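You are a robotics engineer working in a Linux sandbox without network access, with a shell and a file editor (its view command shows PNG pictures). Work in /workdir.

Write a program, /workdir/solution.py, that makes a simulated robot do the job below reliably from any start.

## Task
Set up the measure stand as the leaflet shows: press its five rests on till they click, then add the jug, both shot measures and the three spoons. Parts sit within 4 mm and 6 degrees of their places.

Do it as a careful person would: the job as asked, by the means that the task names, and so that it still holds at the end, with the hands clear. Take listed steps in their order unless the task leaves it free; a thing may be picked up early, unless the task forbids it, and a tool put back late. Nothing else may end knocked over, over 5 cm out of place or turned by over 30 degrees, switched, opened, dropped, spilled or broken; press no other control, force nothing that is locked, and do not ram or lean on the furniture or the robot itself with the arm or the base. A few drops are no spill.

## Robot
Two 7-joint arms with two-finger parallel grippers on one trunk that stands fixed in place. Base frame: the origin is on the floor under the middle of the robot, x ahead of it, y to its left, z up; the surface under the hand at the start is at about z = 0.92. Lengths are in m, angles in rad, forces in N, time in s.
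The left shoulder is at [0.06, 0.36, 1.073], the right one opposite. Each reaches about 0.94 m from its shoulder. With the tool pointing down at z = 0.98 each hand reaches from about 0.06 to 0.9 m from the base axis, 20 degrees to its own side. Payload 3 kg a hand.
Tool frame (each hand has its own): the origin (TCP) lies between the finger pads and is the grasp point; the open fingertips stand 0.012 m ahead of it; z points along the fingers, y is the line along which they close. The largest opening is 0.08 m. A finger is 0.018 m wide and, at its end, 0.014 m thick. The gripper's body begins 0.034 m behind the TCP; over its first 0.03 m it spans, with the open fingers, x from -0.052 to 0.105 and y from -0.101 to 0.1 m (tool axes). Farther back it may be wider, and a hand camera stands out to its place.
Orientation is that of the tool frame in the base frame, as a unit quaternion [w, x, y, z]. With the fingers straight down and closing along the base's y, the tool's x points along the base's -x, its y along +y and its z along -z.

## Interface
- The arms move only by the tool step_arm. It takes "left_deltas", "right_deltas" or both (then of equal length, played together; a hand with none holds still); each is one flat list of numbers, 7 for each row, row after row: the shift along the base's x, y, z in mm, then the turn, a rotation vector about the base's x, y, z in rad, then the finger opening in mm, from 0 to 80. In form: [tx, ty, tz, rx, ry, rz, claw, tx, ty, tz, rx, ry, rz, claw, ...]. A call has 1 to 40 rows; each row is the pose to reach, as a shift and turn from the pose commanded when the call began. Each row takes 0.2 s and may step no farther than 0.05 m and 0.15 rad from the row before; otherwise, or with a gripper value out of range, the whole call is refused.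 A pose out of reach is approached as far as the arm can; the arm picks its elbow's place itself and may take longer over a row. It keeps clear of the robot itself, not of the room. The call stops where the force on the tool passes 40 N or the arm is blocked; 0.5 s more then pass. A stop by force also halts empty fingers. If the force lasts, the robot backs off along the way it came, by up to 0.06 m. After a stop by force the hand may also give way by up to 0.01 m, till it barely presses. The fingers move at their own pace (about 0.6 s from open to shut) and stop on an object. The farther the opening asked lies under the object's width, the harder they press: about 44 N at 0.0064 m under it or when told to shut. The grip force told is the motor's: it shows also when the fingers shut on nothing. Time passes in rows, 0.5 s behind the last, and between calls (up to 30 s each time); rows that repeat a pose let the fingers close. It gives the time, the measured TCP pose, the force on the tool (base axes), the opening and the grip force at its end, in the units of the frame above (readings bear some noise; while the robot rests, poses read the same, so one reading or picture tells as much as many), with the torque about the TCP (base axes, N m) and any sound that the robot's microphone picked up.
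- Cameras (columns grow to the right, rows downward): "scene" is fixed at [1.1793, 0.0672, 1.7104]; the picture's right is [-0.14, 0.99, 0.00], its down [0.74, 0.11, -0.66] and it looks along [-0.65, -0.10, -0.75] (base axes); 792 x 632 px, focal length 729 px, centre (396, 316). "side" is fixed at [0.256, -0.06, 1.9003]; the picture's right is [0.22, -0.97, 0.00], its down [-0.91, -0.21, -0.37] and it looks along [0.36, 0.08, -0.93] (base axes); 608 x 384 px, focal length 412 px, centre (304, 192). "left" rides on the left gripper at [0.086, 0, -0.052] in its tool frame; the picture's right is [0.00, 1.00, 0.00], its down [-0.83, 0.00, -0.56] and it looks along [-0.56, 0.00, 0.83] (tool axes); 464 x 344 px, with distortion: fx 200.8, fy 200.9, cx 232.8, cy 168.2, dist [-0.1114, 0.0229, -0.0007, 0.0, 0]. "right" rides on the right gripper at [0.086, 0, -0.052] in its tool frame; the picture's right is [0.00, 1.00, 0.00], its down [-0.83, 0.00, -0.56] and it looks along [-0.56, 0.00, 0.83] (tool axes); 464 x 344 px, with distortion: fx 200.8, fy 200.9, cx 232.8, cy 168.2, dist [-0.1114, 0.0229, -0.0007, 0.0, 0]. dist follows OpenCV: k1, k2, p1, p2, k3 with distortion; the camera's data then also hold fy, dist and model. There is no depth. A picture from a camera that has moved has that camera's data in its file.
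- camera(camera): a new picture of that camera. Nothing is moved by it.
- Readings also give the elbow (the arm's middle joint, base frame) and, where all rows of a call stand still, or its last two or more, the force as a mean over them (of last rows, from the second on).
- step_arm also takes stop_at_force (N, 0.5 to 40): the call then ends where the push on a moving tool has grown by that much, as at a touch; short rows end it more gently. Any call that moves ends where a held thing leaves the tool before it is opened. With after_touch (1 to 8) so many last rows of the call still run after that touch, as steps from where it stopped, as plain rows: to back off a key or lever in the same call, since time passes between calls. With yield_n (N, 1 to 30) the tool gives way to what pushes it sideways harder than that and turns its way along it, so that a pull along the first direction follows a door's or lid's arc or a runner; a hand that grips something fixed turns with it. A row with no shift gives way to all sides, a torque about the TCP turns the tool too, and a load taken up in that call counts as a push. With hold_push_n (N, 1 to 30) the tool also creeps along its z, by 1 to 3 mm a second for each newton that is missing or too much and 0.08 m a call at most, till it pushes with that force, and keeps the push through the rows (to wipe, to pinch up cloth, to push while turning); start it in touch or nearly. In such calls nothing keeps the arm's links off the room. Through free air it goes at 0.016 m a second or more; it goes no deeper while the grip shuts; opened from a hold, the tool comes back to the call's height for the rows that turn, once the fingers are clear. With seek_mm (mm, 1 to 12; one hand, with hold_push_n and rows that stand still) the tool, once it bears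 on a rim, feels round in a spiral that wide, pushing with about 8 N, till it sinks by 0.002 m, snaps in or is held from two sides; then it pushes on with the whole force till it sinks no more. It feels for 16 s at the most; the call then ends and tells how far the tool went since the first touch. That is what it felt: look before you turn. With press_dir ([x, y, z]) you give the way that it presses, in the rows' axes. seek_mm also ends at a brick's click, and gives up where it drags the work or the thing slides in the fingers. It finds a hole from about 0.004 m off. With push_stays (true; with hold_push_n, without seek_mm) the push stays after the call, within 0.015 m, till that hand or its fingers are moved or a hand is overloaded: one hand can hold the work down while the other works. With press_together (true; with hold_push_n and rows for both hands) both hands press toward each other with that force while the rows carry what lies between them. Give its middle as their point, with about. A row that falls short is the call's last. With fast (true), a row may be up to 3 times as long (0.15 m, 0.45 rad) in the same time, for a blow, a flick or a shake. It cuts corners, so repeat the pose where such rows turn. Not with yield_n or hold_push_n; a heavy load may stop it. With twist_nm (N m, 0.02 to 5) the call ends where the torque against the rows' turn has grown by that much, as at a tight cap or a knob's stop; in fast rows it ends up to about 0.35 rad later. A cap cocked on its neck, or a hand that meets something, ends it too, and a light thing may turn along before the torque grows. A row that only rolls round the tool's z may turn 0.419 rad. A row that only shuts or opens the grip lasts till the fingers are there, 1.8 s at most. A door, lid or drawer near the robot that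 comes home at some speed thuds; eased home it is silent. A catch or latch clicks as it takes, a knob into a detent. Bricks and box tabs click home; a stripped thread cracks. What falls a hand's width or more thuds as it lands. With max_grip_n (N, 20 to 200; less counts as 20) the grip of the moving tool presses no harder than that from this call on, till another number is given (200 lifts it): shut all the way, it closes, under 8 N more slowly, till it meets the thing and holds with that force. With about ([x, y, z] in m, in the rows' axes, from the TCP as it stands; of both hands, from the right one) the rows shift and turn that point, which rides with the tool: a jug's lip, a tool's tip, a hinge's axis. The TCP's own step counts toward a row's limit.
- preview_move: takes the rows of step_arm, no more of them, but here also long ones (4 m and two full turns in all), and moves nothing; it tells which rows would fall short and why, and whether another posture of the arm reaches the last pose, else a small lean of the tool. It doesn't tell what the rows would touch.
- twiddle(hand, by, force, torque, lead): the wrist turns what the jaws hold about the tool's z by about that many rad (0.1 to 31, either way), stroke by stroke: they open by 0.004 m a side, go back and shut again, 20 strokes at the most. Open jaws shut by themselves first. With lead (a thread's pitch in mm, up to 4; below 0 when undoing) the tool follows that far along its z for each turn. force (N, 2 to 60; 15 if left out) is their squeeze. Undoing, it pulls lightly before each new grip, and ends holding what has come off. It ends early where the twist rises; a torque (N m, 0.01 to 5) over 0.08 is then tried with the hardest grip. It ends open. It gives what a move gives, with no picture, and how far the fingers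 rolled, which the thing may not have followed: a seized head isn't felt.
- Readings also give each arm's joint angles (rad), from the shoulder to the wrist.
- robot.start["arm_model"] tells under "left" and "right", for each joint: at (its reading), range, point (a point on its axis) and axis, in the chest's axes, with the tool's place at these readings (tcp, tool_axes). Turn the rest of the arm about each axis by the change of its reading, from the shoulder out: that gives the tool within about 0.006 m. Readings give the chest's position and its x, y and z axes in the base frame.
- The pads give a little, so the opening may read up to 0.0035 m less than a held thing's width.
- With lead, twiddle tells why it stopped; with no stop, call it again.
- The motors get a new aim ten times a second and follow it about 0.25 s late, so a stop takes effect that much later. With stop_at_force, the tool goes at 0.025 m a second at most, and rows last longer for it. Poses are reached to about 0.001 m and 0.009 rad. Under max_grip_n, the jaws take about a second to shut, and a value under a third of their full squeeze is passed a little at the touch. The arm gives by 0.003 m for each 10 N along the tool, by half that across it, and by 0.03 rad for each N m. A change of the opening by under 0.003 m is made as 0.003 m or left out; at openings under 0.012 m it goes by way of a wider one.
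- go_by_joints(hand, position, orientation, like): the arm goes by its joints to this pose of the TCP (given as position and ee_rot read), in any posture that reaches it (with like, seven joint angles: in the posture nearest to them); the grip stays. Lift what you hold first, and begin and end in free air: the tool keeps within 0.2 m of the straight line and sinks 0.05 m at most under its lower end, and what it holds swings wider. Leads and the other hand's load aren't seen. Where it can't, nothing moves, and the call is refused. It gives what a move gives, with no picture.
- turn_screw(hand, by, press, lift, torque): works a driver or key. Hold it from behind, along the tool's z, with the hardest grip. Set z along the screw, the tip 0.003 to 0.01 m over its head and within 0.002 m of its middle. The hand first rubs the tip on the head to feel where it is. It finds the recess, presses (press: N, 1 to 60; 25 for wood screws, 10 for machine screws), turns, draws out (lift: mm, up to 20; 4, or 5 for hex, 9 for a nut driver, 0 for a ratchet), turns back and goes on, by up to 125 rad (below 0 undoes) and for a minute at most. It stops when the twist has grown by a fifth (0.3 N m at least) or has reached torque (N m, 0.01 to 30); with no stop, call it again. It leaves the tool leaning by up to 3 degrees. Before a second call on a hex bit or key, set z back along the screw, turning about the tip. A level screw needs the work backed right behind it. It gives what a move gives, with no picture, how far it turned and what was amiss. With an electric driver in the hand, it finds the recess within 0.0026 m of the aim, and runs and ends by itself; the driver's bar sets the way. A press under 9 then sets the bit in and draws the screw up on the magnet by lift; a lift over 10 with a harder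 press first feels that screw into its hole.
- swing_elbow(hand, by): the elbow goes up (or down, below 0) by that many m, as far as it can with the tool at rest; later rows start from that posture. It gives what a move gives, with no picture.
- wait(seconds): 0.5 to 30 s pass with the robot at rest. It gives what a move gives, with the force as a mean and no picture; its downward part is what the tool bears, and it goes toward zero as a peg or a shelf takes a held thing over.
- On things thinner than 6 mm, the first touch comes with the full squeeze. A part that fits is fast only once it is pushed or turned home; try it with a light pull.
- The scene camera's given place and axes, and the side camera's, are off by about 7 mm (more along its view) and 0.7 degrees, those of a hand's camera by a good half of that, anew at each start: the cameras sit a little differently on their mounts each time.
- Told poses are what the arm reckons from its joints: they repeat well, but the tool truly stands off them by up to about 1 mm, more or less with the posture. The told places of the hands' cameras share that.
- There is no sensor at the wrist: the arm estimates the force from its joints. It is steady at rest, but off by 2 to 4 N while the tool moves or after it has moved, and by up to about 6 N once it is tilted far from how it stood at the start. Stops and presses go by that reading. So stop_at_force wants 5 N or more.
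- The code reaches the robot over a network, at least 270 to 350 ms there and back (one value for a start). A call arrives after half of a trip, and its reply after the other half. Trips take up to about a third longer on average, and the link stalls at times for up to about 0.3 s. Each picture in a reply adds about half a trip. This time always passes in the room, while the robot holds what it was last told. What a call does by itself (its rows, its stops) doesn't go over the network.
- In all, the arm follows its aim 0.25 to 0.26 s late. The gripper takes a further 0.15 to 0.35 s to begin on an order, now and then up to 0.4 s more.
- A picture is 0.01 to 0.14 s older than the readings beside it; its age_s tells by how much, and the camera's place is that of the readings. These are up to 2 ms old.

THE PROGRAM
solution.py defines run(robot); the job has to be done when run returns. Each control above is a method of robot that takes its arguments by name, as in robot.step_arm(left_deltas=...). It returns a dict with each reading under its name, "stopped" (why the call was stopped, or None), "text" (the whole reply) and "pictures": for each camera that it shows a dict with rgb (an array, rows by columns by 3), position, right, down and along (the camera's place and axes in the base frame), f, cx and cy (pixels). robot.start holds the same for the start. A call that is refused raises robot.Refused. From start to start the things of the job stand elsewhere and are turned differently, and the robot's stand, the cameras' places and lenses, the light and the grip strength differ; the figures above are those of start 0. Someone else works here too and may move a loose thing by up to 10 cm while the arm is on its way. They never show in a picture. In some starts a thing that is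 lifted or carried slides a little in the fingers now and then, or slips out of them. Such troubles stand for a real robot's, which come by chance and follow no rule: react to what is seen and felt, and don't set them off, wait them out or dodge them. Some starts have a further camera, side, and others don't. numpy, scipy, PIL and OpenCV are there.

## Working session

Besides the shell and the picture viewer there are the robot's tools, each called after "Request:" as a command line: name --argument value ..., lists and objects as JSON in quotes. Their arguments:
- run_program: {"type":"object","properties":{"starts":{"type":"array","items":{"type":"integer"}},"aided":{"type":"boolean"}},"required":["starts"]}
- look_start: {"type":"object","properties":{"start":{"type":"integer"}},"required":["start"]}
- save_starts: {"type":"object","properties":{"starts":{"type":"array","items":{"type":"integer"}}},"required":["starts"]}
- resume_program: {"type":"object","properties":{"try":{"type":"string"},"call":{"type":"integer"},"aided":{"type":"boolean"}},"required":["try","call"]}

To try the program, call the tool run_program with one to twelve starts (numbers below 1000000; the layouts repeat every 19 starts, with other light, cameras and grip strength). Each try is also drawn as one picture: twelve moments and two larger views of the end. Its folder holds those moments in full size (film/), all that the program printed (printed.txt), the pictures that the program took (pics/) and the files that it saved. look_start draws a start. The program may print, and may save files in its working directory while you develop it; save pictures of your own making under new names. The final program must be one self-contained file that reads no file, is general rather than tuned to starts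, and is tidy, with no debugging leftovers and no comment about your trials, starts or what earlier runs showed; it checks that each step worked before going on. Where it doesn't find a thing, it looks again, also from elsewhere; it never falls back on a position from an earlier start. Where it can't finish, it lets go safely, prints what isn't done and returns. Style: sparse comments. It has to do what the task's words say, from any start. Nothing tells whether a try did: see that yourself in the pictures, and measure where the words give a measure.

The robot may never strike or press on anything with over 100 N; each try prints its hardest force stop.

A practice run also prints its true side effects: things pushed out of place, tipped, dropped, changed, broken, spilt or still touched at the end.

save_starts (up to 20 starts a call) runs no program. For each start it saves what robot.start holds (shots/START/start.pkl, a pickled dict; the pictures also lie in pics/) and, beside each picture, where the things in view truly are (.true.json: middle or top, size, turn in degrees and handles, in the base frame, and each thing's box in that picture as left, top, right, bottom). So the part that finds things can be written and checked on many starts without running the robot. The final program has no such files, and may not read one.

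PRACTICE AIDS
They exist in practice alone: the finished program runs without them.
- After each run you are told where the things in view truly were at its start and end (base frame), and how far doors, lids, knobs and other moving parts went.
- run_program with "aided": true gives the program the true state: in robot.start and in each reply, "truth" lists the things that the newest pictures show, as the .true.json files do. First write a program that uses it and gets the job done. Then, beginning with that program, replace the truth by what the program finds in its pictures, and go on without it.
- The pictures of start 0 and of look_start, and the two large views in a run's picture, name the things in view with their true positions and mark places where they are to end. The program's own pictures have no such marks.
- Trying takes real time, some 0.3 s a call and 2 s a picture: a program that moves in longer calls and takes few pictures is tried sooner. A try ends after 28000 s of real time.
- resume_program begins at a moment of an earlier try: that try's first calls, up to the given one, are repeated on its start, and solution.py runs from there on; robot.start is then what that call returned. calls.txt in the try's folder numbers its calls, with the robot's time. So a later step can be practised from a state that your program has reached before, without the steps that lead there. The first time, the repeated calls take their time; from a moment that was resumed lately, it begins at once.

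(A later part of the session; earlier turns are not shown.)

View /workdir/runs/021_start101/film.png

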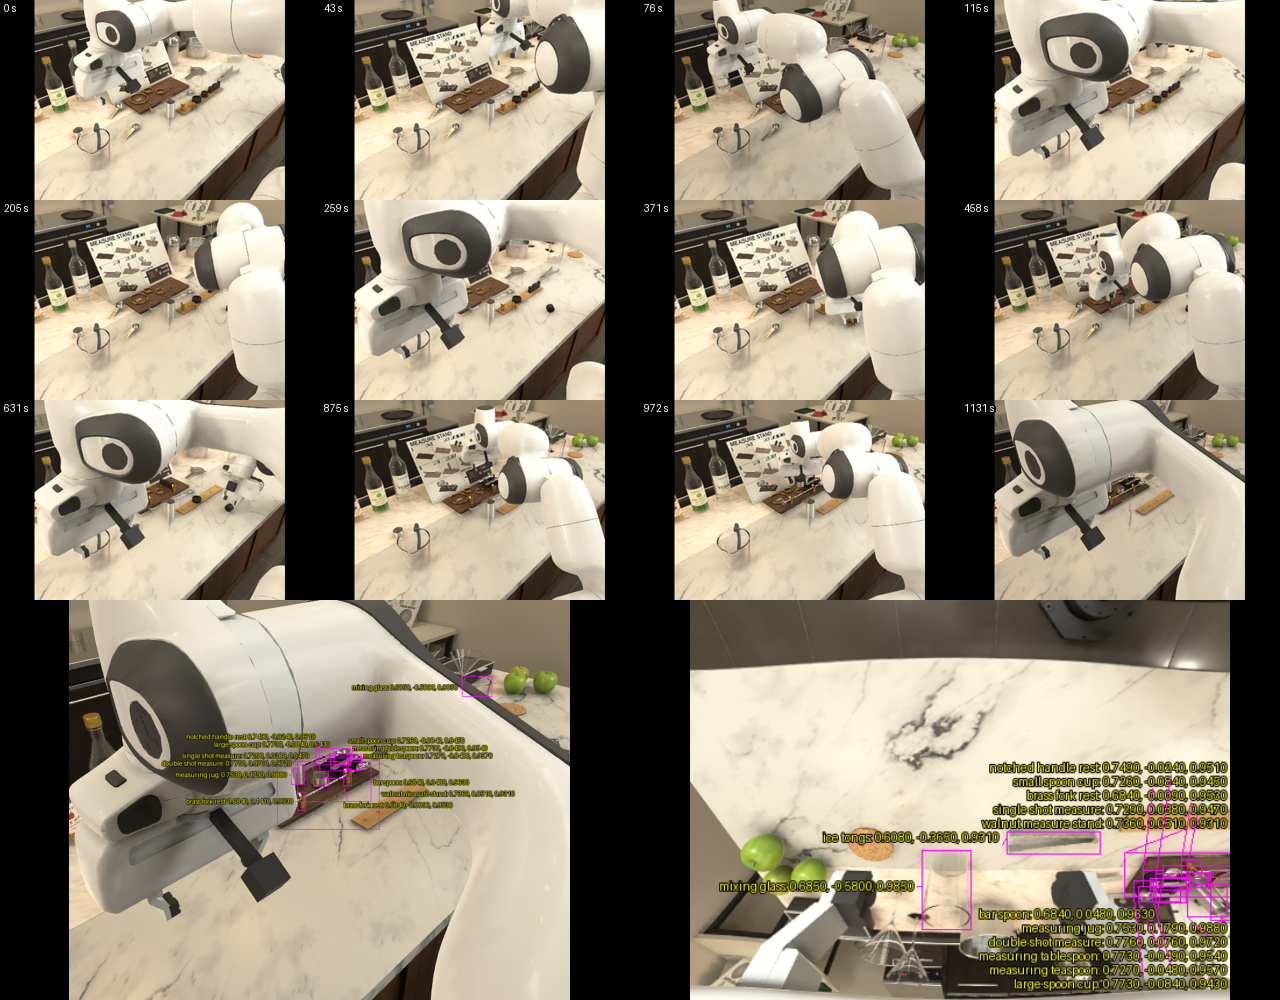

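```bash
cd /workdir && wc -l src/*.py && cat src/g_parts.py
```

```text
   119 src/a_geom.py
   144 src/b_shapes.py
   212 src/c_vision.py
   122 src/d_find.py
   165 src/e_arm.py
   114 src/f_space.py
   414 src/g_parts.py
   208 src/h_plan.py
   299 src/i_bench.py
   310 src/j_job.py
  2107 total
# ---------------------------------------------------------------- parts

@dataclasses.dataclass
class Mark:
    """A circle that shows within a window, more clearly than least, only while a part's upper (or lower) end is up."""
    ring: np.ndarray
    window: np.ndarray
    least: float
    upper: bool

    def tells_upright(self, pose, views):
        """The pose is that of the part if it were upright."""
        found = count = 0
        for view in views:
            contour = Contour(Shape([self.ring]), pose, view, 1.5)
            contour.keep(pick(view.cover([apply(pose, self.window)]), contour.uv))
            if len(contour.uv) > 3:
                gap, strength = contour.search(view, 2)
                found, count = found + (strength * np.exp(-(gap / 2) ** 2)).sum(), count + len(gap)
        return (found / (count + 10) > self.least) == self.upper


class Part:
    """One thing to put on the stand.

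    symmetry is how many yaws look alike (0 for round things). lies are the turns in which it usually
    rests, the right one first, and odd_lies those that a fall may add; sides masks the directions that
    are up in the wrong lies. It settles when let go with a lean of up to basins (degrees: the right way
    up, on a side). Its core, as a rule its first solid, is round or nearly so about the axis.
    """

    def __init__(self, name, shape, place, symmetry, grips, lies, odd_lies, sides, basins,
                 clicks=False, axis=Z, mark=None, core=None):
        self.name, self.shape, self.symmetry, self.grips = name, shape, symmetry, grips
        self.clicks, self.mark = clicks, mark
        self.place, self.sides, self.basins, self.axis = shift(np.array(place) * MM), sides, np.array(basins) * DEG, axis
        self.lies, self.odd_lies = ([self.laid(lie, shape.pivot) for lie in group] for group in (lies, odd_lies))
        self.core = core or (Shape(shape.solids[:1], shape.wires, shape.colour) if axis is Z else shape)
        self.skin = np.vstack([skin(solid, 0.005) for solid in shape.bulk])
        self.least = 0.42 if shape.colour == "glitter" else 0.5
        self.distinctness = 2 * shape.radius + 0.2 * bool(shape.colour)
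        self.pose = self.last_pose = None
        self.done = self.fell = self.tamped = False
        self.seen_by, self.hunches, self.misses = [], [], []
        self.steps = self.searches = self.slides = self.asides = self.checked = 0

    def possible_lies(self):
        return self.lies + self.odd_lies * self.fell

    def laid(self, orientation, point, shape=None):
        """The part so turned, with this point over the origin and its lowest point at height 0."""
        point, corners = apply(orientation, point), apply(orientation, (shape or self.shape).corners)
        return shift(-point[0], -point[1], -corners[:, 2].min()) @ orientation

    def spins(self, symmetry=1):
        period = 2 * np.pi / symmetry
        return np.linspace(0, period, int(period * self.shape.radius / 0.005) + 1, endpoint=False)

    def yaws(self, lie):
        if abs(lie[2, 2]) < 0.9999:
            return self.spins()
        return self.spins(self.symmetry) if self.symmetry else [0.0]

    def middle(self, pose=None):
        return apply(self.pose if pose is None else pose, self.shape.middle)

    def solids(self, pose=None):
        return [apply(self.pose if pose is None else pose, solid) for solid in self.shape.bulk]

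    def likenesses(self):
        return [turn(Z * yaw) for yaw in np.linspace(0, 2 * np.pi, self.symmetry or 24, endpoint=False)]

    def astray(self, pose, stand):
        """How far a pose is from the part's place: (distance, angle). Heights are seen less well and count half."""
        places = [stand @ self.place @ likeness for likeness in self.likenesses()]
        place = min(places, key=lambda other: distance(other, pose)[1])
        angle = distance(place, pose)[1] if self.symmetry else tilt_of(inv(place) @ pose)
        return np.linalg.norm((self.middle(pose) - self.middle(place)) * [1, 1, 0.5]), angle

    def in_place(self, pose, stand, allowance=1.0):
        gone, turned = self.astray(pose, stand)
        return gone < 2.8 * MM * allowance and turned < 4.5 * DEG * allowance and not self.may_be_rolled(pose)

    def doubt(self, pose):
        """What speaks against a fallen part being where the hand has failed to find it."""
        return 0.07 * self.fell * sum(np.linalg.norm(self.middle(pose) - spot) < 0.06 for spot in self.misses)

    def may_be_rolled(self, pose):
        """A rod's roll hardly shows, and it rights itself only on the table."""
        return self.axis is Y and self.fell and pose[2, 3] > TABLE + 0.016

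    def load(self, hold, width):
        """The held part and the fingers, as points in the tool frame."""
        return np.vstack([apply(inv(hold), self.skin), finger_points(width)])

    def clear_of_palm(self, holds):
        x, y, z = np.moveaxis((self.skin[::4] - holds[:, None, :3, 3]) @ holds[:, :3, :3] / MM, -1, 0)
        return (z > np.select([np.abs(x) < 36, (x > -56) & (np.abs(y) < 22)], [-32, -43], -95)).all(1)

    def refine(self, pose, views):
        """The (agreement, pose) that fitting leads to."""
        loose = self.clicks or self.fell
        free = 15 if loose else 0.12 / self.shape.radius
        pose = fit(self.shape, pose, views, spread((free, free, 10), (5, 5, 4 if loose else 2)),
                   (7, 5, 4, 3, 2, 1.5, 1.5), self.shape.colour if self.shape.colour == "dark" else None)
        return agreement(self.shape, pose, views), pose

    def shows_in(self, view, share):
        uv = view.project(apply(self.pose, self.skin[::7]))
        return np.linalg.norm(view.pose[:3, 3] - self.middle()) < 0.25 and pick(view.clear, uv).mean() > share

    def seems_gone(self, view):
        pose = fit(self.shape, self.pose, [view], spread((0.3, 0.3, 3), (3, 3, 0.3)), (6, 4, 3, 2, 1.5))
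        there = agreement(self.shape, pose, [view]) > 0.25 and np.linalg.norm(self.middle(pose) - self.middle()) < 5 * MM
        return self.shows_in(view, 0.45) and not there

    def slid(self, view):
        """The held part's pose if it has slid down in the fingers or swung between them, else None."""
        def settled(pose):
            pose = fit(self.shape, pose, [view], spread(2, 1.2), (5, 4, 3, 2, 1.5),
                       self.shape.colour if self.shape.colour == "dark" else None)
            return agreement(self.shape, pose, [view]), pose

        closing, pivot = view.tool[:3, 1], apply(view.tool, Z * 0.006)
        down = unit(np.cross(closing, np.cross(closing, Z)))
        slides = np.array([down * a + np.cross(closing, down) * b for a in range(-2, 5, 2) for b in range(-4, 5, 2)]) * MM
        step = min(0.004 / self.shape.radius, 0.12)
        poses = [turn(closing * angle, pivot) @ shift(down * depth) @ self.pose
                 for depth in (0, 0.007, 0.014, 0.021) for angle in np.arange(-12, 13) * step]
        unmoved = settled(self.pose)
        moved = max((settled(pose) for _, pose in sweep(self.shape, poses, [view], slides)[:5]), key=first)
        gone, turned = np.linalg.norm(self.middle(moved[1]) - self.middle()), distance(moved[1], self.pose)[1]
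        if moved[0] > max(unmoved[0] + 0.12, 0.38) and (gone > 5.5 * MM or turned > 12 * DEG):
            return moved[1]
        return None

    def polish(self, found, views):
        """Tries other leans and heights than those found."""
        lean = min(0.009 / self.shape.radius, 0.3)
        for _ in range(3):
            middle = self.middle(found[1])
            changes = [turn(axis * angle, middle) for axis in found[1][:3, :3].T for angle in (lean, -lean)]
            changes += [shift(Z * 0.004), shift(-Z * 0.003), np.eye(4)]
            other = max((self.refine(change @ found[1], views) for change in changes), key=first)
            gain, found = other[0] - found[0], max(found, other, key=first)
            if gain < 0.02:
                break
        return found

    def around(self, spot, views, ground, radius, close=False):
        """The best (agreement, pose) near a spot, in any lie and yaw."""
        levels, starts = ground.levels(spot, 0.024, 0.022), []
        slides = disc(radius, max(2 * MM, radius / 8), levels - levels[0])
        for lie in self.possible_lies():
            poses = [shift(*spot[:2], TABLE + levels[0]) @ turn(Z * yaw) @ lie for yaw in self.yaws(lie)]
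            starts += sweep(self.shape, poses, views, slides)[:1 + 2 * close]
        best = max(starts, key=first)[0]
        found = max((self.refine(pose, views) for score, pose in starts if score >= min(0.6 * best, best)), key=first)
        if self.clicks and (close or 0.3 < found[0] < 0.7):
            found = self.polish(found, views)
        return found if ground.height(self.middle(found[1])) < 0.028 else (0, found[1])

    def tumbled(self, guess, views, space, radius):
        """The best (agreement, pose) near a guess, for a part that may lie on other things any way up."""
        core, along = self.core, guess[:3, :3] @ self.axis
        ways = directions(min(0.01 / core.radius, 0.4))
        if self.shape.colour == "dark":
            ways = ways[ways[:, 2] > 0]
        if self.axis is not Z:
            ways = ways[(np.abs(ways[:, 2]) < 0.028 / core.radius) & (ways @ along > np.cos(0.06 / core.radius))]
        turns = [self.laid(swing(along, way) @ guess, core.middle, core) for way in ways]
        starts = []
        for tile in apply(guess, core.middle) + disc(radius, 0.021):
            levels = space.levels(tile, core.radius, 0.05)
            poses = [shift(*tile[:2], TABLE + levels[0]) @ pose for pose in turns]
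            starts += sweep(core, poses, views, disc(0.012, 0.003, levels - levels[0]))[:2]
        found = []
        for _, pose in sorted(starts, key=first, reverse=True)[:14]:
            pose = fit(core, pose, views, spread(15, 4), (6, 4, 3, 2))
            if self.symmetry:
                spins = {2: self.spins(), 1: np.array([0, 0.5, -0.5]), 0: np.arange(12) * np.pi / 6}[self.axis.argmax()]
                spun = [pose @ turn(self.axis * angle, core.middle) for angle in spins]
                pose = sweep(self.shape, spun, views, disc(0.002, 0.002, (-0.002, 0, 0.002)))[0][1]
            found.append(self.refine(pose, views))
        return max((self.polish(one, views) for one in sorted(found, key=first)[-3:]), key=first)

    def locate(self, views, ground, space):
        """The best (agreement, pose) close to where the part is thought to be."""
        found = self.refine(self.pose, views)
        if self.axis is Y:
            found = self.end_for_end(found, views)
        if found[0] < 0.75 or self.clicks:
            found = max(found, self.around(apply(self.pose, self.shape.pivot), views, ground, 0.012, True), key=first)
        if found[0] < 0.7 and self.fell:
            found = max(found, self.tumbled(found[1], views, space, 0), key=first)
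        if self.fell and self.odd_lies:
            found = self.right_way_round(found, views, ground, space)
        return self.on_its_rim(found, ground)

    def end_for_end(self, found, views):
        """A rod fits nearly as well reversed or shifted along itself."""
        twins = [found[1], found[1] @ turn(Z * np.pi, self.shape.middle)]
        starts = sweep(self.shape, twins, views, np.outer(np.arange(-0.03, 0.031, 0.003), found[1][:3, 1]))
        return max(found, *(self.refine(pose, views) for _, pose in starts), key=first)

    def face_down(self, pose):
        return self.name in ("tablespoon", "teaspoon") and pose[2, 2] < -0.9

    def on_its_rim(self, found, ground):
        """Levels a spoon that lies face down on the ground. Its dome mirrors that and shows little outline."""
        score, pose = found
        rim = apply(pose, self.shape.pivot)
        floor = TABLE + ground.height(rim)
        if not self.face_down(pose) or abs(rim[2] - floor) > 6 * MM:
            return found
        pose = turn(pose[:3, 1] * np.arctan(pose[2, 0] / pose[2, 2]), rim) @ pose
        return score + 0.12, shift(Z * (floor - apply(pose, self.core.corners)[:, 2].min())) @ pose

    def right_way_round(self, found, views, ground, space):
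        """Decides between a pose and its upturned twin, whose outline is much the same."""
        def plausibility(one):
            points = apply(one[1], self.core.corners)
            return one[0] - 0.2 * ramp(space.room(points, 1), 0.004, 0.012) - 0.2 * ramp(-ground.room(points, 0), 0.004, 0.012)

        twins = [found, self.refine(found[1] @ turn(Y * np.pi, self.shape.pivot if self.symmetry else self.shape.middle), views)]
        if self.mark and abs(found[1][2, 2]) > 0.8:
            over, upright = sorted(twins, key=lambda one: one[1][2, 2])
            sunk = ground.room(apply(upright[1], self.core.corners), 0) < -7 * MM
            return upright if self.mark.tells_upright(upright[1], views) and not sunk else over
        return max(twins, key=plausibility if self.symmetry else lambda one: one[1][:3, 2] @ self.pose[:3, 2])

    def sightings(self, views, ground):
        """Where in the views the part may be, as (agreement, pose)."""
        if self.clicks:
            score = cv2.GaussianBlur(colour_map(views, self.shape.colour, TABLE + 0.02), (0, 0), 2.5)
            seeds, radius = peaks(score * (ground.heights < 0.028), 0.028, 0.4, 8), 0.022
        else:
            score = np.max([outline_map(self.shape, lie, views) for lie in self.possible_lies()], 0)
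            if self.shape.colour == "glitter":
                score *= cv2.GaussianBlur(colour_map(views, "glitter", TABLE + 0.01), (0, 0), 3)
            seeds, radius = peaks(score * ground.open, 0.02, 0.06, 6), 0.006
        return [self.on_its_rim(self.around(seed, nearest_views(views, seed), ground, radius), ground) for seed in seeds]


def nearest_views(views, point, count=3):
    """The views that show this point best."""
    def cost(view):
        near = point + np.vstack([circle(20, 0, n=6), circle(20, 30, n=6)])
        return np.linalg.norm(view.pose[:3, 3] - point) + 1 - pick(view.clear, view.project(near)).mean()

    return sorted(views, key=cost)[:count]


class Grips:
    """A family of tool poses in a part's frame, with their costs (sizes in mm and degrees).

    Each seat is a point, the way in and the line of closing; the pads' deepest corner goes past
    the point by the bite. Only exact grips hold a part well enough to put it in its place. The
    fingers come from straight above, to the grip itself or to one that is shifted by the lead.
    """

    def __init__(self, seats, width, opening, bites, pitches, rolls=(0,), cost=0.0, exact=True, lead=(0, 0, 0)):
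        self.width, self.opening, self.exact, self.lead = width * MM, opening * MM, exact, np.array(lead) * MM
        frames = []
        for point, way_in, closing in seats:
            frames.append(shift(np.array(point) * MM))
            frames[-1][:3, :3] = np.c_[np.cross(closing, way_in), closing, way_in]
        holds, costs = [], []
        for (rank, bite), pitch, roll, flip in itertools.product(enumerate(bites), pitches, rolls, (0, np.pi)):
            tip = 12 * np.cos(pitch * DEG) + 9 * abs(np.sin(pitch * DEG))
            holds.append(turn(X * roll * DEG) @ shift(Z * (bite - tip) * MM) @ turn(Y * pitch * DEG) @ turn(Z * flip))
            costs.append(cost + 0.8 * rank + abs(roll) / 10 + abs(pitch) / 60)
        self.poses = (np.array(frames)[:, None] @ np.array(holds)).reshape(-1, 4, 4)
        self.costs = np.tile(costs, len(frames))


def both_ways(*angles):
    return sorted({sign * angle for angle in angles for sign in (1, -1)}, key=abs)


def round_grips(up, diameter, height, bites):
    """Grips from the upper end of a round part; up is the vertical in the part's frame."""
    lines = [turn(Z * (np.arctan2(up[1], up[0]) + a * DEG))[:3, 1] for a in np.arange(0, 180, 7.5)]
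    seats = [((0, 0, height), -Z, line) if up[2] > 0 else ((0, 0, 0), Z, line) for line in lines]
    return [Grips(seats[::2], diameter, diameter + spare, bites, both_ways(0, 12, 24), cost=cost, exact=up[2] > 0)
            for spare, cost in ((13, 0), (7, 1))] + [
        Grips(seats, diameter, diameter + 11, (min(bites[0], 15),), both_ways(30, 35, 42), exact=False),
        Grips(seats[::2], diameter, diameter + 11, (11, 8), both_ways(0, 20), both_ways(14, 24), 3, False)]


def loose_grips(up, points, closing, width, bites, rolls=(0,), cost=0):
    """Grips from above along this line of closing, for a part that lies any way up."""
    seats = [(point, unit(np.cross(closing, np.cross(closing, up))), closing) for point in points]
    return [Grips(seats, width, width + spare, bites, both_ways(0, 10, 20, 26, 31, 36), rolls, cost + tight, False)
            for spare, tight in ((12, 0), (6, 1))]


def lying_grips(up, diameter, heights):
    """Across a round part that lies on its side."""
    across = turn(Z * np.arctan2(up[1], up[0]))[:3, 1]
    return loose_grips(up, [(0, 0, height) for height in heights], across, diameter, (6.3, 5, 3.7))


def fork_grips(up):
    return [Grips([((0, 0, 37.9), -Z, Y)], 5.8, 18, (11,), both_ways(0, 10, 20))] + lying_grips(up, 16.9, (15, 22, 8))


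def cup_grips(diameter, height, bites):
    """A short cup that lies on its side may also be taken by its two ends."""
    def grips(up):
        found = round_grips(up, diameter, height, bites) + lying_grips(up, diameter, (height / 2, height - 7))
        if abs(up[2]) < 0.5 and height < 60:
            found += loose_grips(up, [(0, 0, height / 2)], Z, height, (6.3, 3.7), cost=3)
        return found

    return grips


def handle_rest_grips(up):
    side, along = Y * np.sign(up[1] + 1e-9), (0, 9, -9, 18, -18, 30, -30)
    flat = [(7 * side + (x, 0, 17), -side, Z) for x in along[:5]]
    boss = [(away * side + (0, 0, 33.9), -Z, -np.cross(side, Z)) for away in (9.7, 11.5)]
    return [Grips([((0, 0, 33.9), -Z, Y)], 14, 26, (17, 14), both_ways(0, 10, 20)),
            Grips(flat, 33.9, 46, (12, 8, 5), both_ways(0, 12, 24), exact=False),
            Grips(flat, 33.9, 41, (12, 8, 5), both_ways(0, 12, 24), both_ways(0, 11), cost=1, exact=False),
            Grips(boss, 28, 33, (5.2,), (62, 67, 72), exact=False),
            *loose_grips(up, [(x, 0, 15) for x in along], Y, 14, (0, -5), both_ways(0, 15))]


def spoon_grips(radius, depth):
    """The handle by its edges, or by its faces if it lies on edge; a spoon that lies face down also by its dome."""
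    def grips(up):
        handle = [(0, radius + along, depth - 0.7) for along in (12.5, 17, 22, 32, 42, 52, 62)]
        dome = [((0, 0, depth - 1.8), Z, turn(Z * a * DEG)[:3, 0]) for a in (0, 20, -20)]
        found = [Grips([(point, -Z, X) for point in handle[:3]], 14.6, 23, (8, 6.3, 4.6),
                       both_ways(0, 6, 12), both_ways(0, 8, 14, 17, 20))]
        found += loose_grips(up, handle, X, 14.6, (8, 5), both_ways(0, 15))
        if abs(up[0]) > 0.4:
            top = unit(up * (X + Z))
            found.append(Grips([(point, -top, np.cross(Y, top)) for point in handle], 1.4, 24, (4, 1), both_ways(0, 15), exact=False))
        if up[2] < -0.9:
            found += [Grips(dome, 2 * radius, 2 * radius + spare, (0,), (0,), cost=cost, exact=False)
                      for spare, cost in ((11, 3), (6, 4))]
            found.append(Grips([(point, Z, X) for point in handle[3:]], 14.6, 26, (8, 6, 4.5, 3.3), both_ways(40, 47), cost=-2, exact=False))
        return found

    return grips


def bar_spoon_grips(up):
    """The shaft; to roll it over, the disc at its end."""
    top = unit(up * (X + Z))
    found = [Grips([((0, along, 0), -Z, X)], 3.6, 18, (7, 5), both_ways(0, 8), both_ways(0, 12), abs(along) / 20)
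             for along in (5, -20, 30)]
    found += [Grips([((0, along, 0), -top, np.cross(Y, top))], 3.6, 18, (7, 4.5), (0,), both_ways(0, 15), abs(along) / 15, False)
              for along in (5, -20, 30, -45, 60)]
    return found + [Grips([((0, 135.8, 0) + top * 12.8, -top, Y)], 2, 14, (8.5,), both_ways(15, 28, 35), cost=2, exact=False)]


def jug_grips(up):
    """Pinches of the wall's fourteen flats, clear of the handle and the spout; a lying jug also by its handle."""
    wall = [turn(Z * flat * np.pi / 7) @ shift(47.2, 0, 108) @ turn(Y * 6.5 * DEG) for flat in (-2, -1, 0, 1, 2, 5, 6, 7, 8, 9)]
    seats = [(w[:3, 3], -w[:3, 2], w[:3, 0]) for w in wall]
    found = [Grips(seats[1:-1], 2.5, 20, (24,), both_ways(0, 12), lead=Z * 26)]
    if up[2] < 0.95:
        found.append(Grips(seats, 2.5, 30, (24, 20), both_ways(0, 14, 22, 28), exact=False, lead=Z * 32))
    if up[2] < 0.5:
        found += loose_grips(up, [(0, 74, 99), (0, 70, 27.4)], Z, 11.8, (8, 5), cost=2)
    return found


def make_parts():
    """The parts in the leaflet's order."""
    upright, side, over = np.eye(4), turn(X * np.pi / 2), turn(Y * np.pi)
    toppled = [turn(X * 83.1 * DEG) @ turn(Z * roll * DEG) for roll in (115, -115)]

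    def fork(peg):
        lies = [upright] + [side @ turn(Z * roll * DEG) for roll in (0, 45, 90, 135)]
        return Part("fork rest", fork_shape(), (*peg, STAND_TOP), 2, fork_grips, lies, [], X + Y, (4, 15), True)

    def cup(name, peg, radius, height, bites):
        return Part(name, cup_shape(radius, height), (*peg, STAND_TOP), 0, cup_grips(2 * radius, height, bites),
                    [upright, turn(X * 22 * DEG), side], [over], X + Y, (35, 10), True,
                    mark=Mark(circle(3.3, height), circle(radius - 2.2, height), 0.17, False))

    def spoon(name, peg, radius, depth, length, height, dip):
        shape = spoon_shape(radius, depth, length)
        dome = shape.pivot + (shape.pivot - shape.solids[0]) * (1 - 2 / radius)
        on_edge = [turn(-X * 0.65 * dip * DEG) @ turn(Y * roll * DEG) for roll in (71, -71)]
        return Part(name, shape, (*peg, height), 1, spoon_grips(radius, depth), [turn(-X * dip * DEG)], [over, *on_edge],
                    Z, (88, 0), mark=Mark(circle(radius - 0.3, depth), dome, 0.44, True))

    def measure(name, height, bites, basins, floor, upper):
        return Part(name, measure_shape(height), (*RINGS[name][:2], STAND_TOP), 0, cup_grips(36.7, height, bites),
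                    [upright], [side], X + Y, basins, mark=Mark(circle(17.6, floor), circle(16.1, height), 0.17, upper))

    return [
        fork(PEGS[0]),
        fork(PEGS[1]),
        Part("handle rest", handle_rest_shape(), (14, -75, STAND_TOP), 2, handle_rest_grips,
             [upright, side], [over], Y, (4, 55), True, X),
        cup("small cup", PEGS[5], 16.4, 21, (16, 12, 9)),
        cup("large cup", PEGS[4], 21.4, 18, (13.5, 10.5, 8)),
        spoon("tablespoon", PEGS[4], 19.9, 21, 89.8, 23.3, 12.4),
        spoon("teaspoon", PEGS[5], 13.9, 14, 83.8, 30.2, 9.1),
        Part("bar spoon", bar_spoon_shape(), (-52, -1, 40.1), 1, bar_spoon_grips,
             [turn(X * 1.4 * DEG)], [], X + Z, (88, 0), axis=Y),
        measure("single measure", 26.3, (15, 12), (30, 20), 1, True),
        measure("double measure", 76.3, (26, 18), (8, 45), 51.8, False),
        Part("jug", jug_shape(), (*RINGS["jug"][:2], STAND_TOP), 1, jug_grips, [upright], toppled, X + Y + Z, (10, 0),
             core=Shape([circle(51, 108)], [loop(circle(48.6, 108), Z, -1)], "dark", [circle(38, 0)])),
    ]
```

```bash
cd /workdir && cat src/h_plan.py
```

```text
# ---------------------------------------------------------------- planning

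@dataclasses.dataclass
class Plan:
    """A hold is the tool's pose in the part's frame. The part is let go at the goal and settles at
    the outcome; with no goal it is only shoved there. The lead is a shift of the tool in its own frame."""
    cost: float
    part: Part
    arm: Arm
    hold: np.ndarray
    width: float
    opening: float
    goal: np.ndarray
    outcome: np.ndarray
    final: bool = False
    lead: tuple = (0, 0, 0)


def cheapest(plans):
    return sorted(plans, key=lambda plan: plan.cost)


class Planner:
    """Finds ways to bring a part nearer to its place, among the things in a space.

    arms are (arm, penalty) pairs; nothing is put down near the points to avoid.
    """

    def __init__(self, space, stand, board, arms, avoid=()):
        self.space, self.stand, self.board, self.arms, self.avoid = space, stand, board, arms, avoid

    def hindrance(self, arm, poses, gaps, steepest):
        """What speaks against each of these tool poses; infinite where it cannot be taken."""
        lean, twist = tilt_of(poses @ DOWN), np.abs(arm.twist(poses))
        cost = 2 * lean + twist / 4 + 4 * np.maximum(twist - 2.2, 0) + 12 * np.maximum(arm.stretch(poses) - 0.88, 0)
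        cost += 15 * np.maximum(0.42 - arm.elbow_room(poses), 0)
        cost[~arm.reaches(poses) | (lean > steepest * DEG) | (twist > 2.7) | (arm.elbow_room(poses) < 0.34)] = np.inf
        cost[self.space.room(arm.wrist(poses)[:, None], 25) < 0.075] = np.inf
        failures = sum((np.linalg.norm((poses - bad)[:, :3, 3], axis=1) < 0.012)
                       & (np.linalg.norm((poses - bad)[:, :3, :3], axis=(1, 2)) < 0.3) for bad in arm.shunned)
        cost += np.where(failures < 3, 1.5 * failures, np.inf)
        fingers = np.vstack([finger_points(gap) for gap in gaps])
        for points, steps in ((fingers, ((2, 1.6, 1), (1, 1.4, 2), (0, 1.2, 3), (0, 0, np.inf))),
                              (BODY, ((4, 5, 1), (2, 3, np.inf)))):
            doubtful = np.flatnonzero(np.isfinite(cost))
            for margin, room, penalty in steps:
                if len(doubtful):
                    doubtful = doubtful[self.space.room_at(poses[doubtful], points, margin) < room * MM]
                    cost[doubtful] += penalty
        return cost

    def holds(self, part, pose, families):
        """Those of these grips that can be taken, as plans without a goal, best first."""
        found = []
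        for grips, (arm, penalty) in itertools.product(families, self.arms):
            costs = np.max([self.hindrance(arm, pose @ shift(lead) @ grips.poses, (grips.width, grips.opening), 60)
                            for lead in {(0, 0, 0), tuple(grips.lead)}], 0) + grips.costs + penalty
            free = np.flatnonzero(costs < np.inf)
            found += [Plan(costs[i], part, arm, grips.poses[i], grips.width, grips.opening, None, pose,
                           lead=grips.lead @ grips.poses[i][:3, :3]) for i in free[part.clear_of_palm(grips.poses[free])]]
        return cheapest(found)

    def picks(self, part, pose, exact=False):
        return self.holds(part, pose, [grips for grips in part.grips(pose[2, :3]) if grips.exact or not exact])

    def tamps(self, part, pose):
        """Ways to bring the fingertips just over a rest's top."""
        top = (0, 0, part.shape.corners[:, 2].max() / MM)
        return self.holds(part, pose, [Grips([(top, -Z, X)], 14, 14, (-5,), (0,))])

    def best_goals(self, picks, goals_for, steepest, final):
        """The best plan for each of the best few outcomes; on the table, one for each spot and sixth of a turn."""
        found, wanted = {}, 1 if final else 5
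        for plan in picks[:600]:
            if len(found) >= wanted and plan.cost > cheapest(found.values())[wanted - 1].cost:
                break
            for goals, outcomes, extra in goals_for(plan.hold):
                costs = plan.cost + extra + self.hindrance(plan.arm, goals @ plan.hold, (plan.width, plan.opening), steepest)
                for i in np.flatnonzero(costs < np.inf):
                    kind = 0 if final else i // 4
                    if kind not in found or costs[i] < found[kind].cost:
                        found[kind] = dataclasses.replace(plan, cost=costs[i], goal=goals[i], outcome=outcomes[i], final=final)
        return cheapest(found.values())

    def finals(self, part, pose):
        """Transfers straight to the part's place."""
        goals = self.stand @ part.place @ np.array(part.likenesses())

        def goals_for(hold):
            yield goals, goals, np.abs(yaw_of(goals @ hold @ DOWN)) / 2

        picks = [] if part.may_be_rolled(pose) else self.picks(part, pose, True)
        return self.best_goals(picks, goals_for, 22 if part.clicks else 35, True)

    def free_spots(self, part, pose):
        """Roomy spots on the table near the part, which both hands reach if possible."""
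        free = cv2.distanceTransform((self.space.heights == 0).astype(np.uint8), cv2.DIST_L2, 5) * CELL
        spots = apply(self.stand, [(x, y, 0) for x in np.arange(-0.36, -0.1, 0.02) for y in np.arange(-0.3, 0.45, 0.02)])
        room = np.minimum(free[cell(spots)], apply(inv(self.stand), spots)[:, 0] - FRONT_EDGE) - min(part.shape.radius, 0.1)
        cost = np.linalg.norm(spots - part.middle(pose), axis=1) * 6 + np.maximum(0.09 - room, 0) * 60
        for arm, _ in self.arms:
            reach = np.linalg.norm((spots - arm.shoulder)[:, :2], axis=1)
            cost += np.maximum(reach - 0.68, 0) * 20 + np.maximum(0.4 - reach, 0) * 30
        for point in self.avoid:
            cost += np.maximum(0.2 - np.linalg.norm(spots - point, axis=1), 0) * 60
        cost[room < 0.02] = np.inf
        chosen = []
        for i in np.argsort(cost):
            if cost[i] < np.inf and len(chosen) < 4 and all(np.linalg.norm(spots[i] - s) > 0.07 for s in chosen):
                chosen.append(spots[i])
        return chosen

    def to_table(self, part, pose, picks, up, basin):
        """Transfers to a free spot, where the part settles with this direction of it up."""
        spots = self.free_spots(part, pose)
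        if not spots:
            return []
        level = swing(pose[:3, :3] @ up, Z) @ pose
        leans = np.unique(np.minimum(np.array([0, 0.5, 0.85, 1]) * basin, np.arccos(np.clip(up @ pose[2, :3], -1, 1))))
        yaws = wrap(np.arange(24) * np.pi / 12)
        places = np.array([shift(spot) @ turn(Z * yaw) for spot in spots for yaw in yaws])
        extra = np.array([rank + abs(yaw) / 3 for rank in range(len(spots)) for yaw in yaws])
        outcomes = places @ part.laid(level, part.shape.middle)

        def goals_for(hold):
            axis = unit(np.cross((level @ hold)[:3, 2], -Z))
            options = []
            for lean in leans:
                rest = part.laid(turn(axis * lean) @ level, part.shape.middle)
                tool, tilt = rest @ hold, tilt_of(rest @ hold @ DOWN)
                drop = max(0.004 - apply(tool, BODY)[:, 2].min(), 0)
                if tilt < 74 * DEG and drop < 0.001 + 0.025 * (lean > 1):
                    options.append((2 * tilt + 5 * lean ** 2 + 100 * drop, lean, drop, shift(Z * drop) @ rest))
            for _, lean, drop, rest in sorted(options, key=first)[:2]:
                yield places @ rest, outcomes, extra + 5 * lean ** 2 + 100 * drop

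        return self.best_goals(picks, goals_for, 75, False)

    def stand_ups(self, part, pose, picks=None):
        return self.to_table(part, pose, picks or self.picks(part, pose), part.lies[0][2, :3], part.basins[0])

    def lay_downs(self, part, pose, picks=None):
        """Transfers to a free spot that leave a part which is not upright on its nearest side."""
        if pose[2, 2] > 0.8:
            return []
        ups = [pose[2, :3] * part.sides]
        if np.linalg.norm(ups[0]) < 0.3:
            ups = [way * part.sides for way in (X, -X, Y, -Y, -Z) if way @ part.sides]
        picks = picks or self.picks(part, pose)
        return cheapest(plan for up in ups for plan in self.to_table(part, pose, picks, unit(up), part.basins[1]))

    def perches(self, part, pose):
        """Transfers that lay a face-down spoon over a peg of the parts board, so that its handle juts out."""
        if not part.face_down(pose) or self.board is None:
            return []
        goals = np.array([self.board @ shift(0.003, y * MM, BOARD_TOP * MM) @ turn(Z * yaw * DEG) @ part.odd_lies[0]
                          for y in BOARD_PEGS for yaw in (90, 75, 105, 60)])
        elsewhere = np.linalg.norm((goals - pose)[:, :3, 3], axis=1) > 0.01
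        goals = goals[elsewhere & (self.space.room_at(goals, part.skin, 2) > -5 * MM)]
        return self.best_goals(self.picks(part, pose), lambda hold: [(goals, goals, 0)], 40, False)

    def moves(self, part, pose, picks=None):
        """Transfers to a free spot, however the part comes to lie there."""
        picks = picks or self.picks(part, pose)
        return (self.stand_ups(part, pose, picks) or self.lay_downs(part, pose, picks)
                or self.to_table(part, pose, picks, pose[2, :3], 0))

    def shoves(self, part, pose, rough=False):
        """Pushes with one finger that bring the part clear of what it lies against; rough ones merely stir it."""
        found, points, middle = [], apply(pose, part.skin), part.middle(pose)
        points[:, 2] += max(TABLE - points[:, 2].min(), 0)
        for angle in np.arange(24) * np.pi / 12:
            way, side = turn(Z * angle)[:3, :2].T
            along, outcome = (points - middle) @ way, shift(way * 0.02) @ pose
            opening = np.ptp(along) + 0.008
            if opening > 0.08:
                continue
            caught = [np.mean(self.space.room((points + way * d)[:, None], 0) < -0.003) for d in (0, 0.006, 0.015, 0.025)]
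            if rough:
                prospect = 10 * max(caught) + np.random.uniform(0, 2)
            else:
                prospect = next((plan.cost for plan in self.picks(part, outcome)), np.inf) if max(caught) <= caught[0] else np.inf
            for (arm, penalty), aside, flip in itertools.product(self.arms * bool(prospect < np.inf), (0, 0.006, -0.006), (1, -1)):
                centre = middle + way * (along.min() + along.max()) / 2 + side * aside
                path = np.array([tool_pose(centre + way * d, angle + flip * np.pi / 2) for d in np.arange(5) * 0.006])
                room = min(self.space.room_at(path[:1] if rough else path, finger_points(opening), 1).min() - 0.003,
                           self.space.room_at(path, BODY, 3).min() - 0.004)
                start = shift(-Z * room) @ path[0]
                overlap = points[:, 2].max() - (start[2, 3] - 0.012)
                if overlap > 0.004 and arm.reaches(start) and abs(arm.twist(start)) < 2.5:
                    cost = penalty + abs(arm.twist(start)) / 4 + 50 * abs(aside) + 60 * opening - 200 * min(overlap, 0.01)
                    found.append(Plan(prospect + cost, part, arm, inv(pose) @ start, opening, opening, None, outcome))
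        return cheapest(found)

    def stirs(self, part, pose):
        return self.shoves(part, pose, True)

    def advances(self, part, pose):
        """The most direct step that is known to lead on, if there is one."""
        for plan in self.finals(part, pose):
            return [plan]
        for step, onward in ((self.stand_ups, self.finals), (self.lay_downs, self.stand_ups), (self.perches, self.stand_ups)):
            for plan in step(part, pose)[:14]:
                if onward(part, plan.outcome):
                    return [plan]
        return []
```

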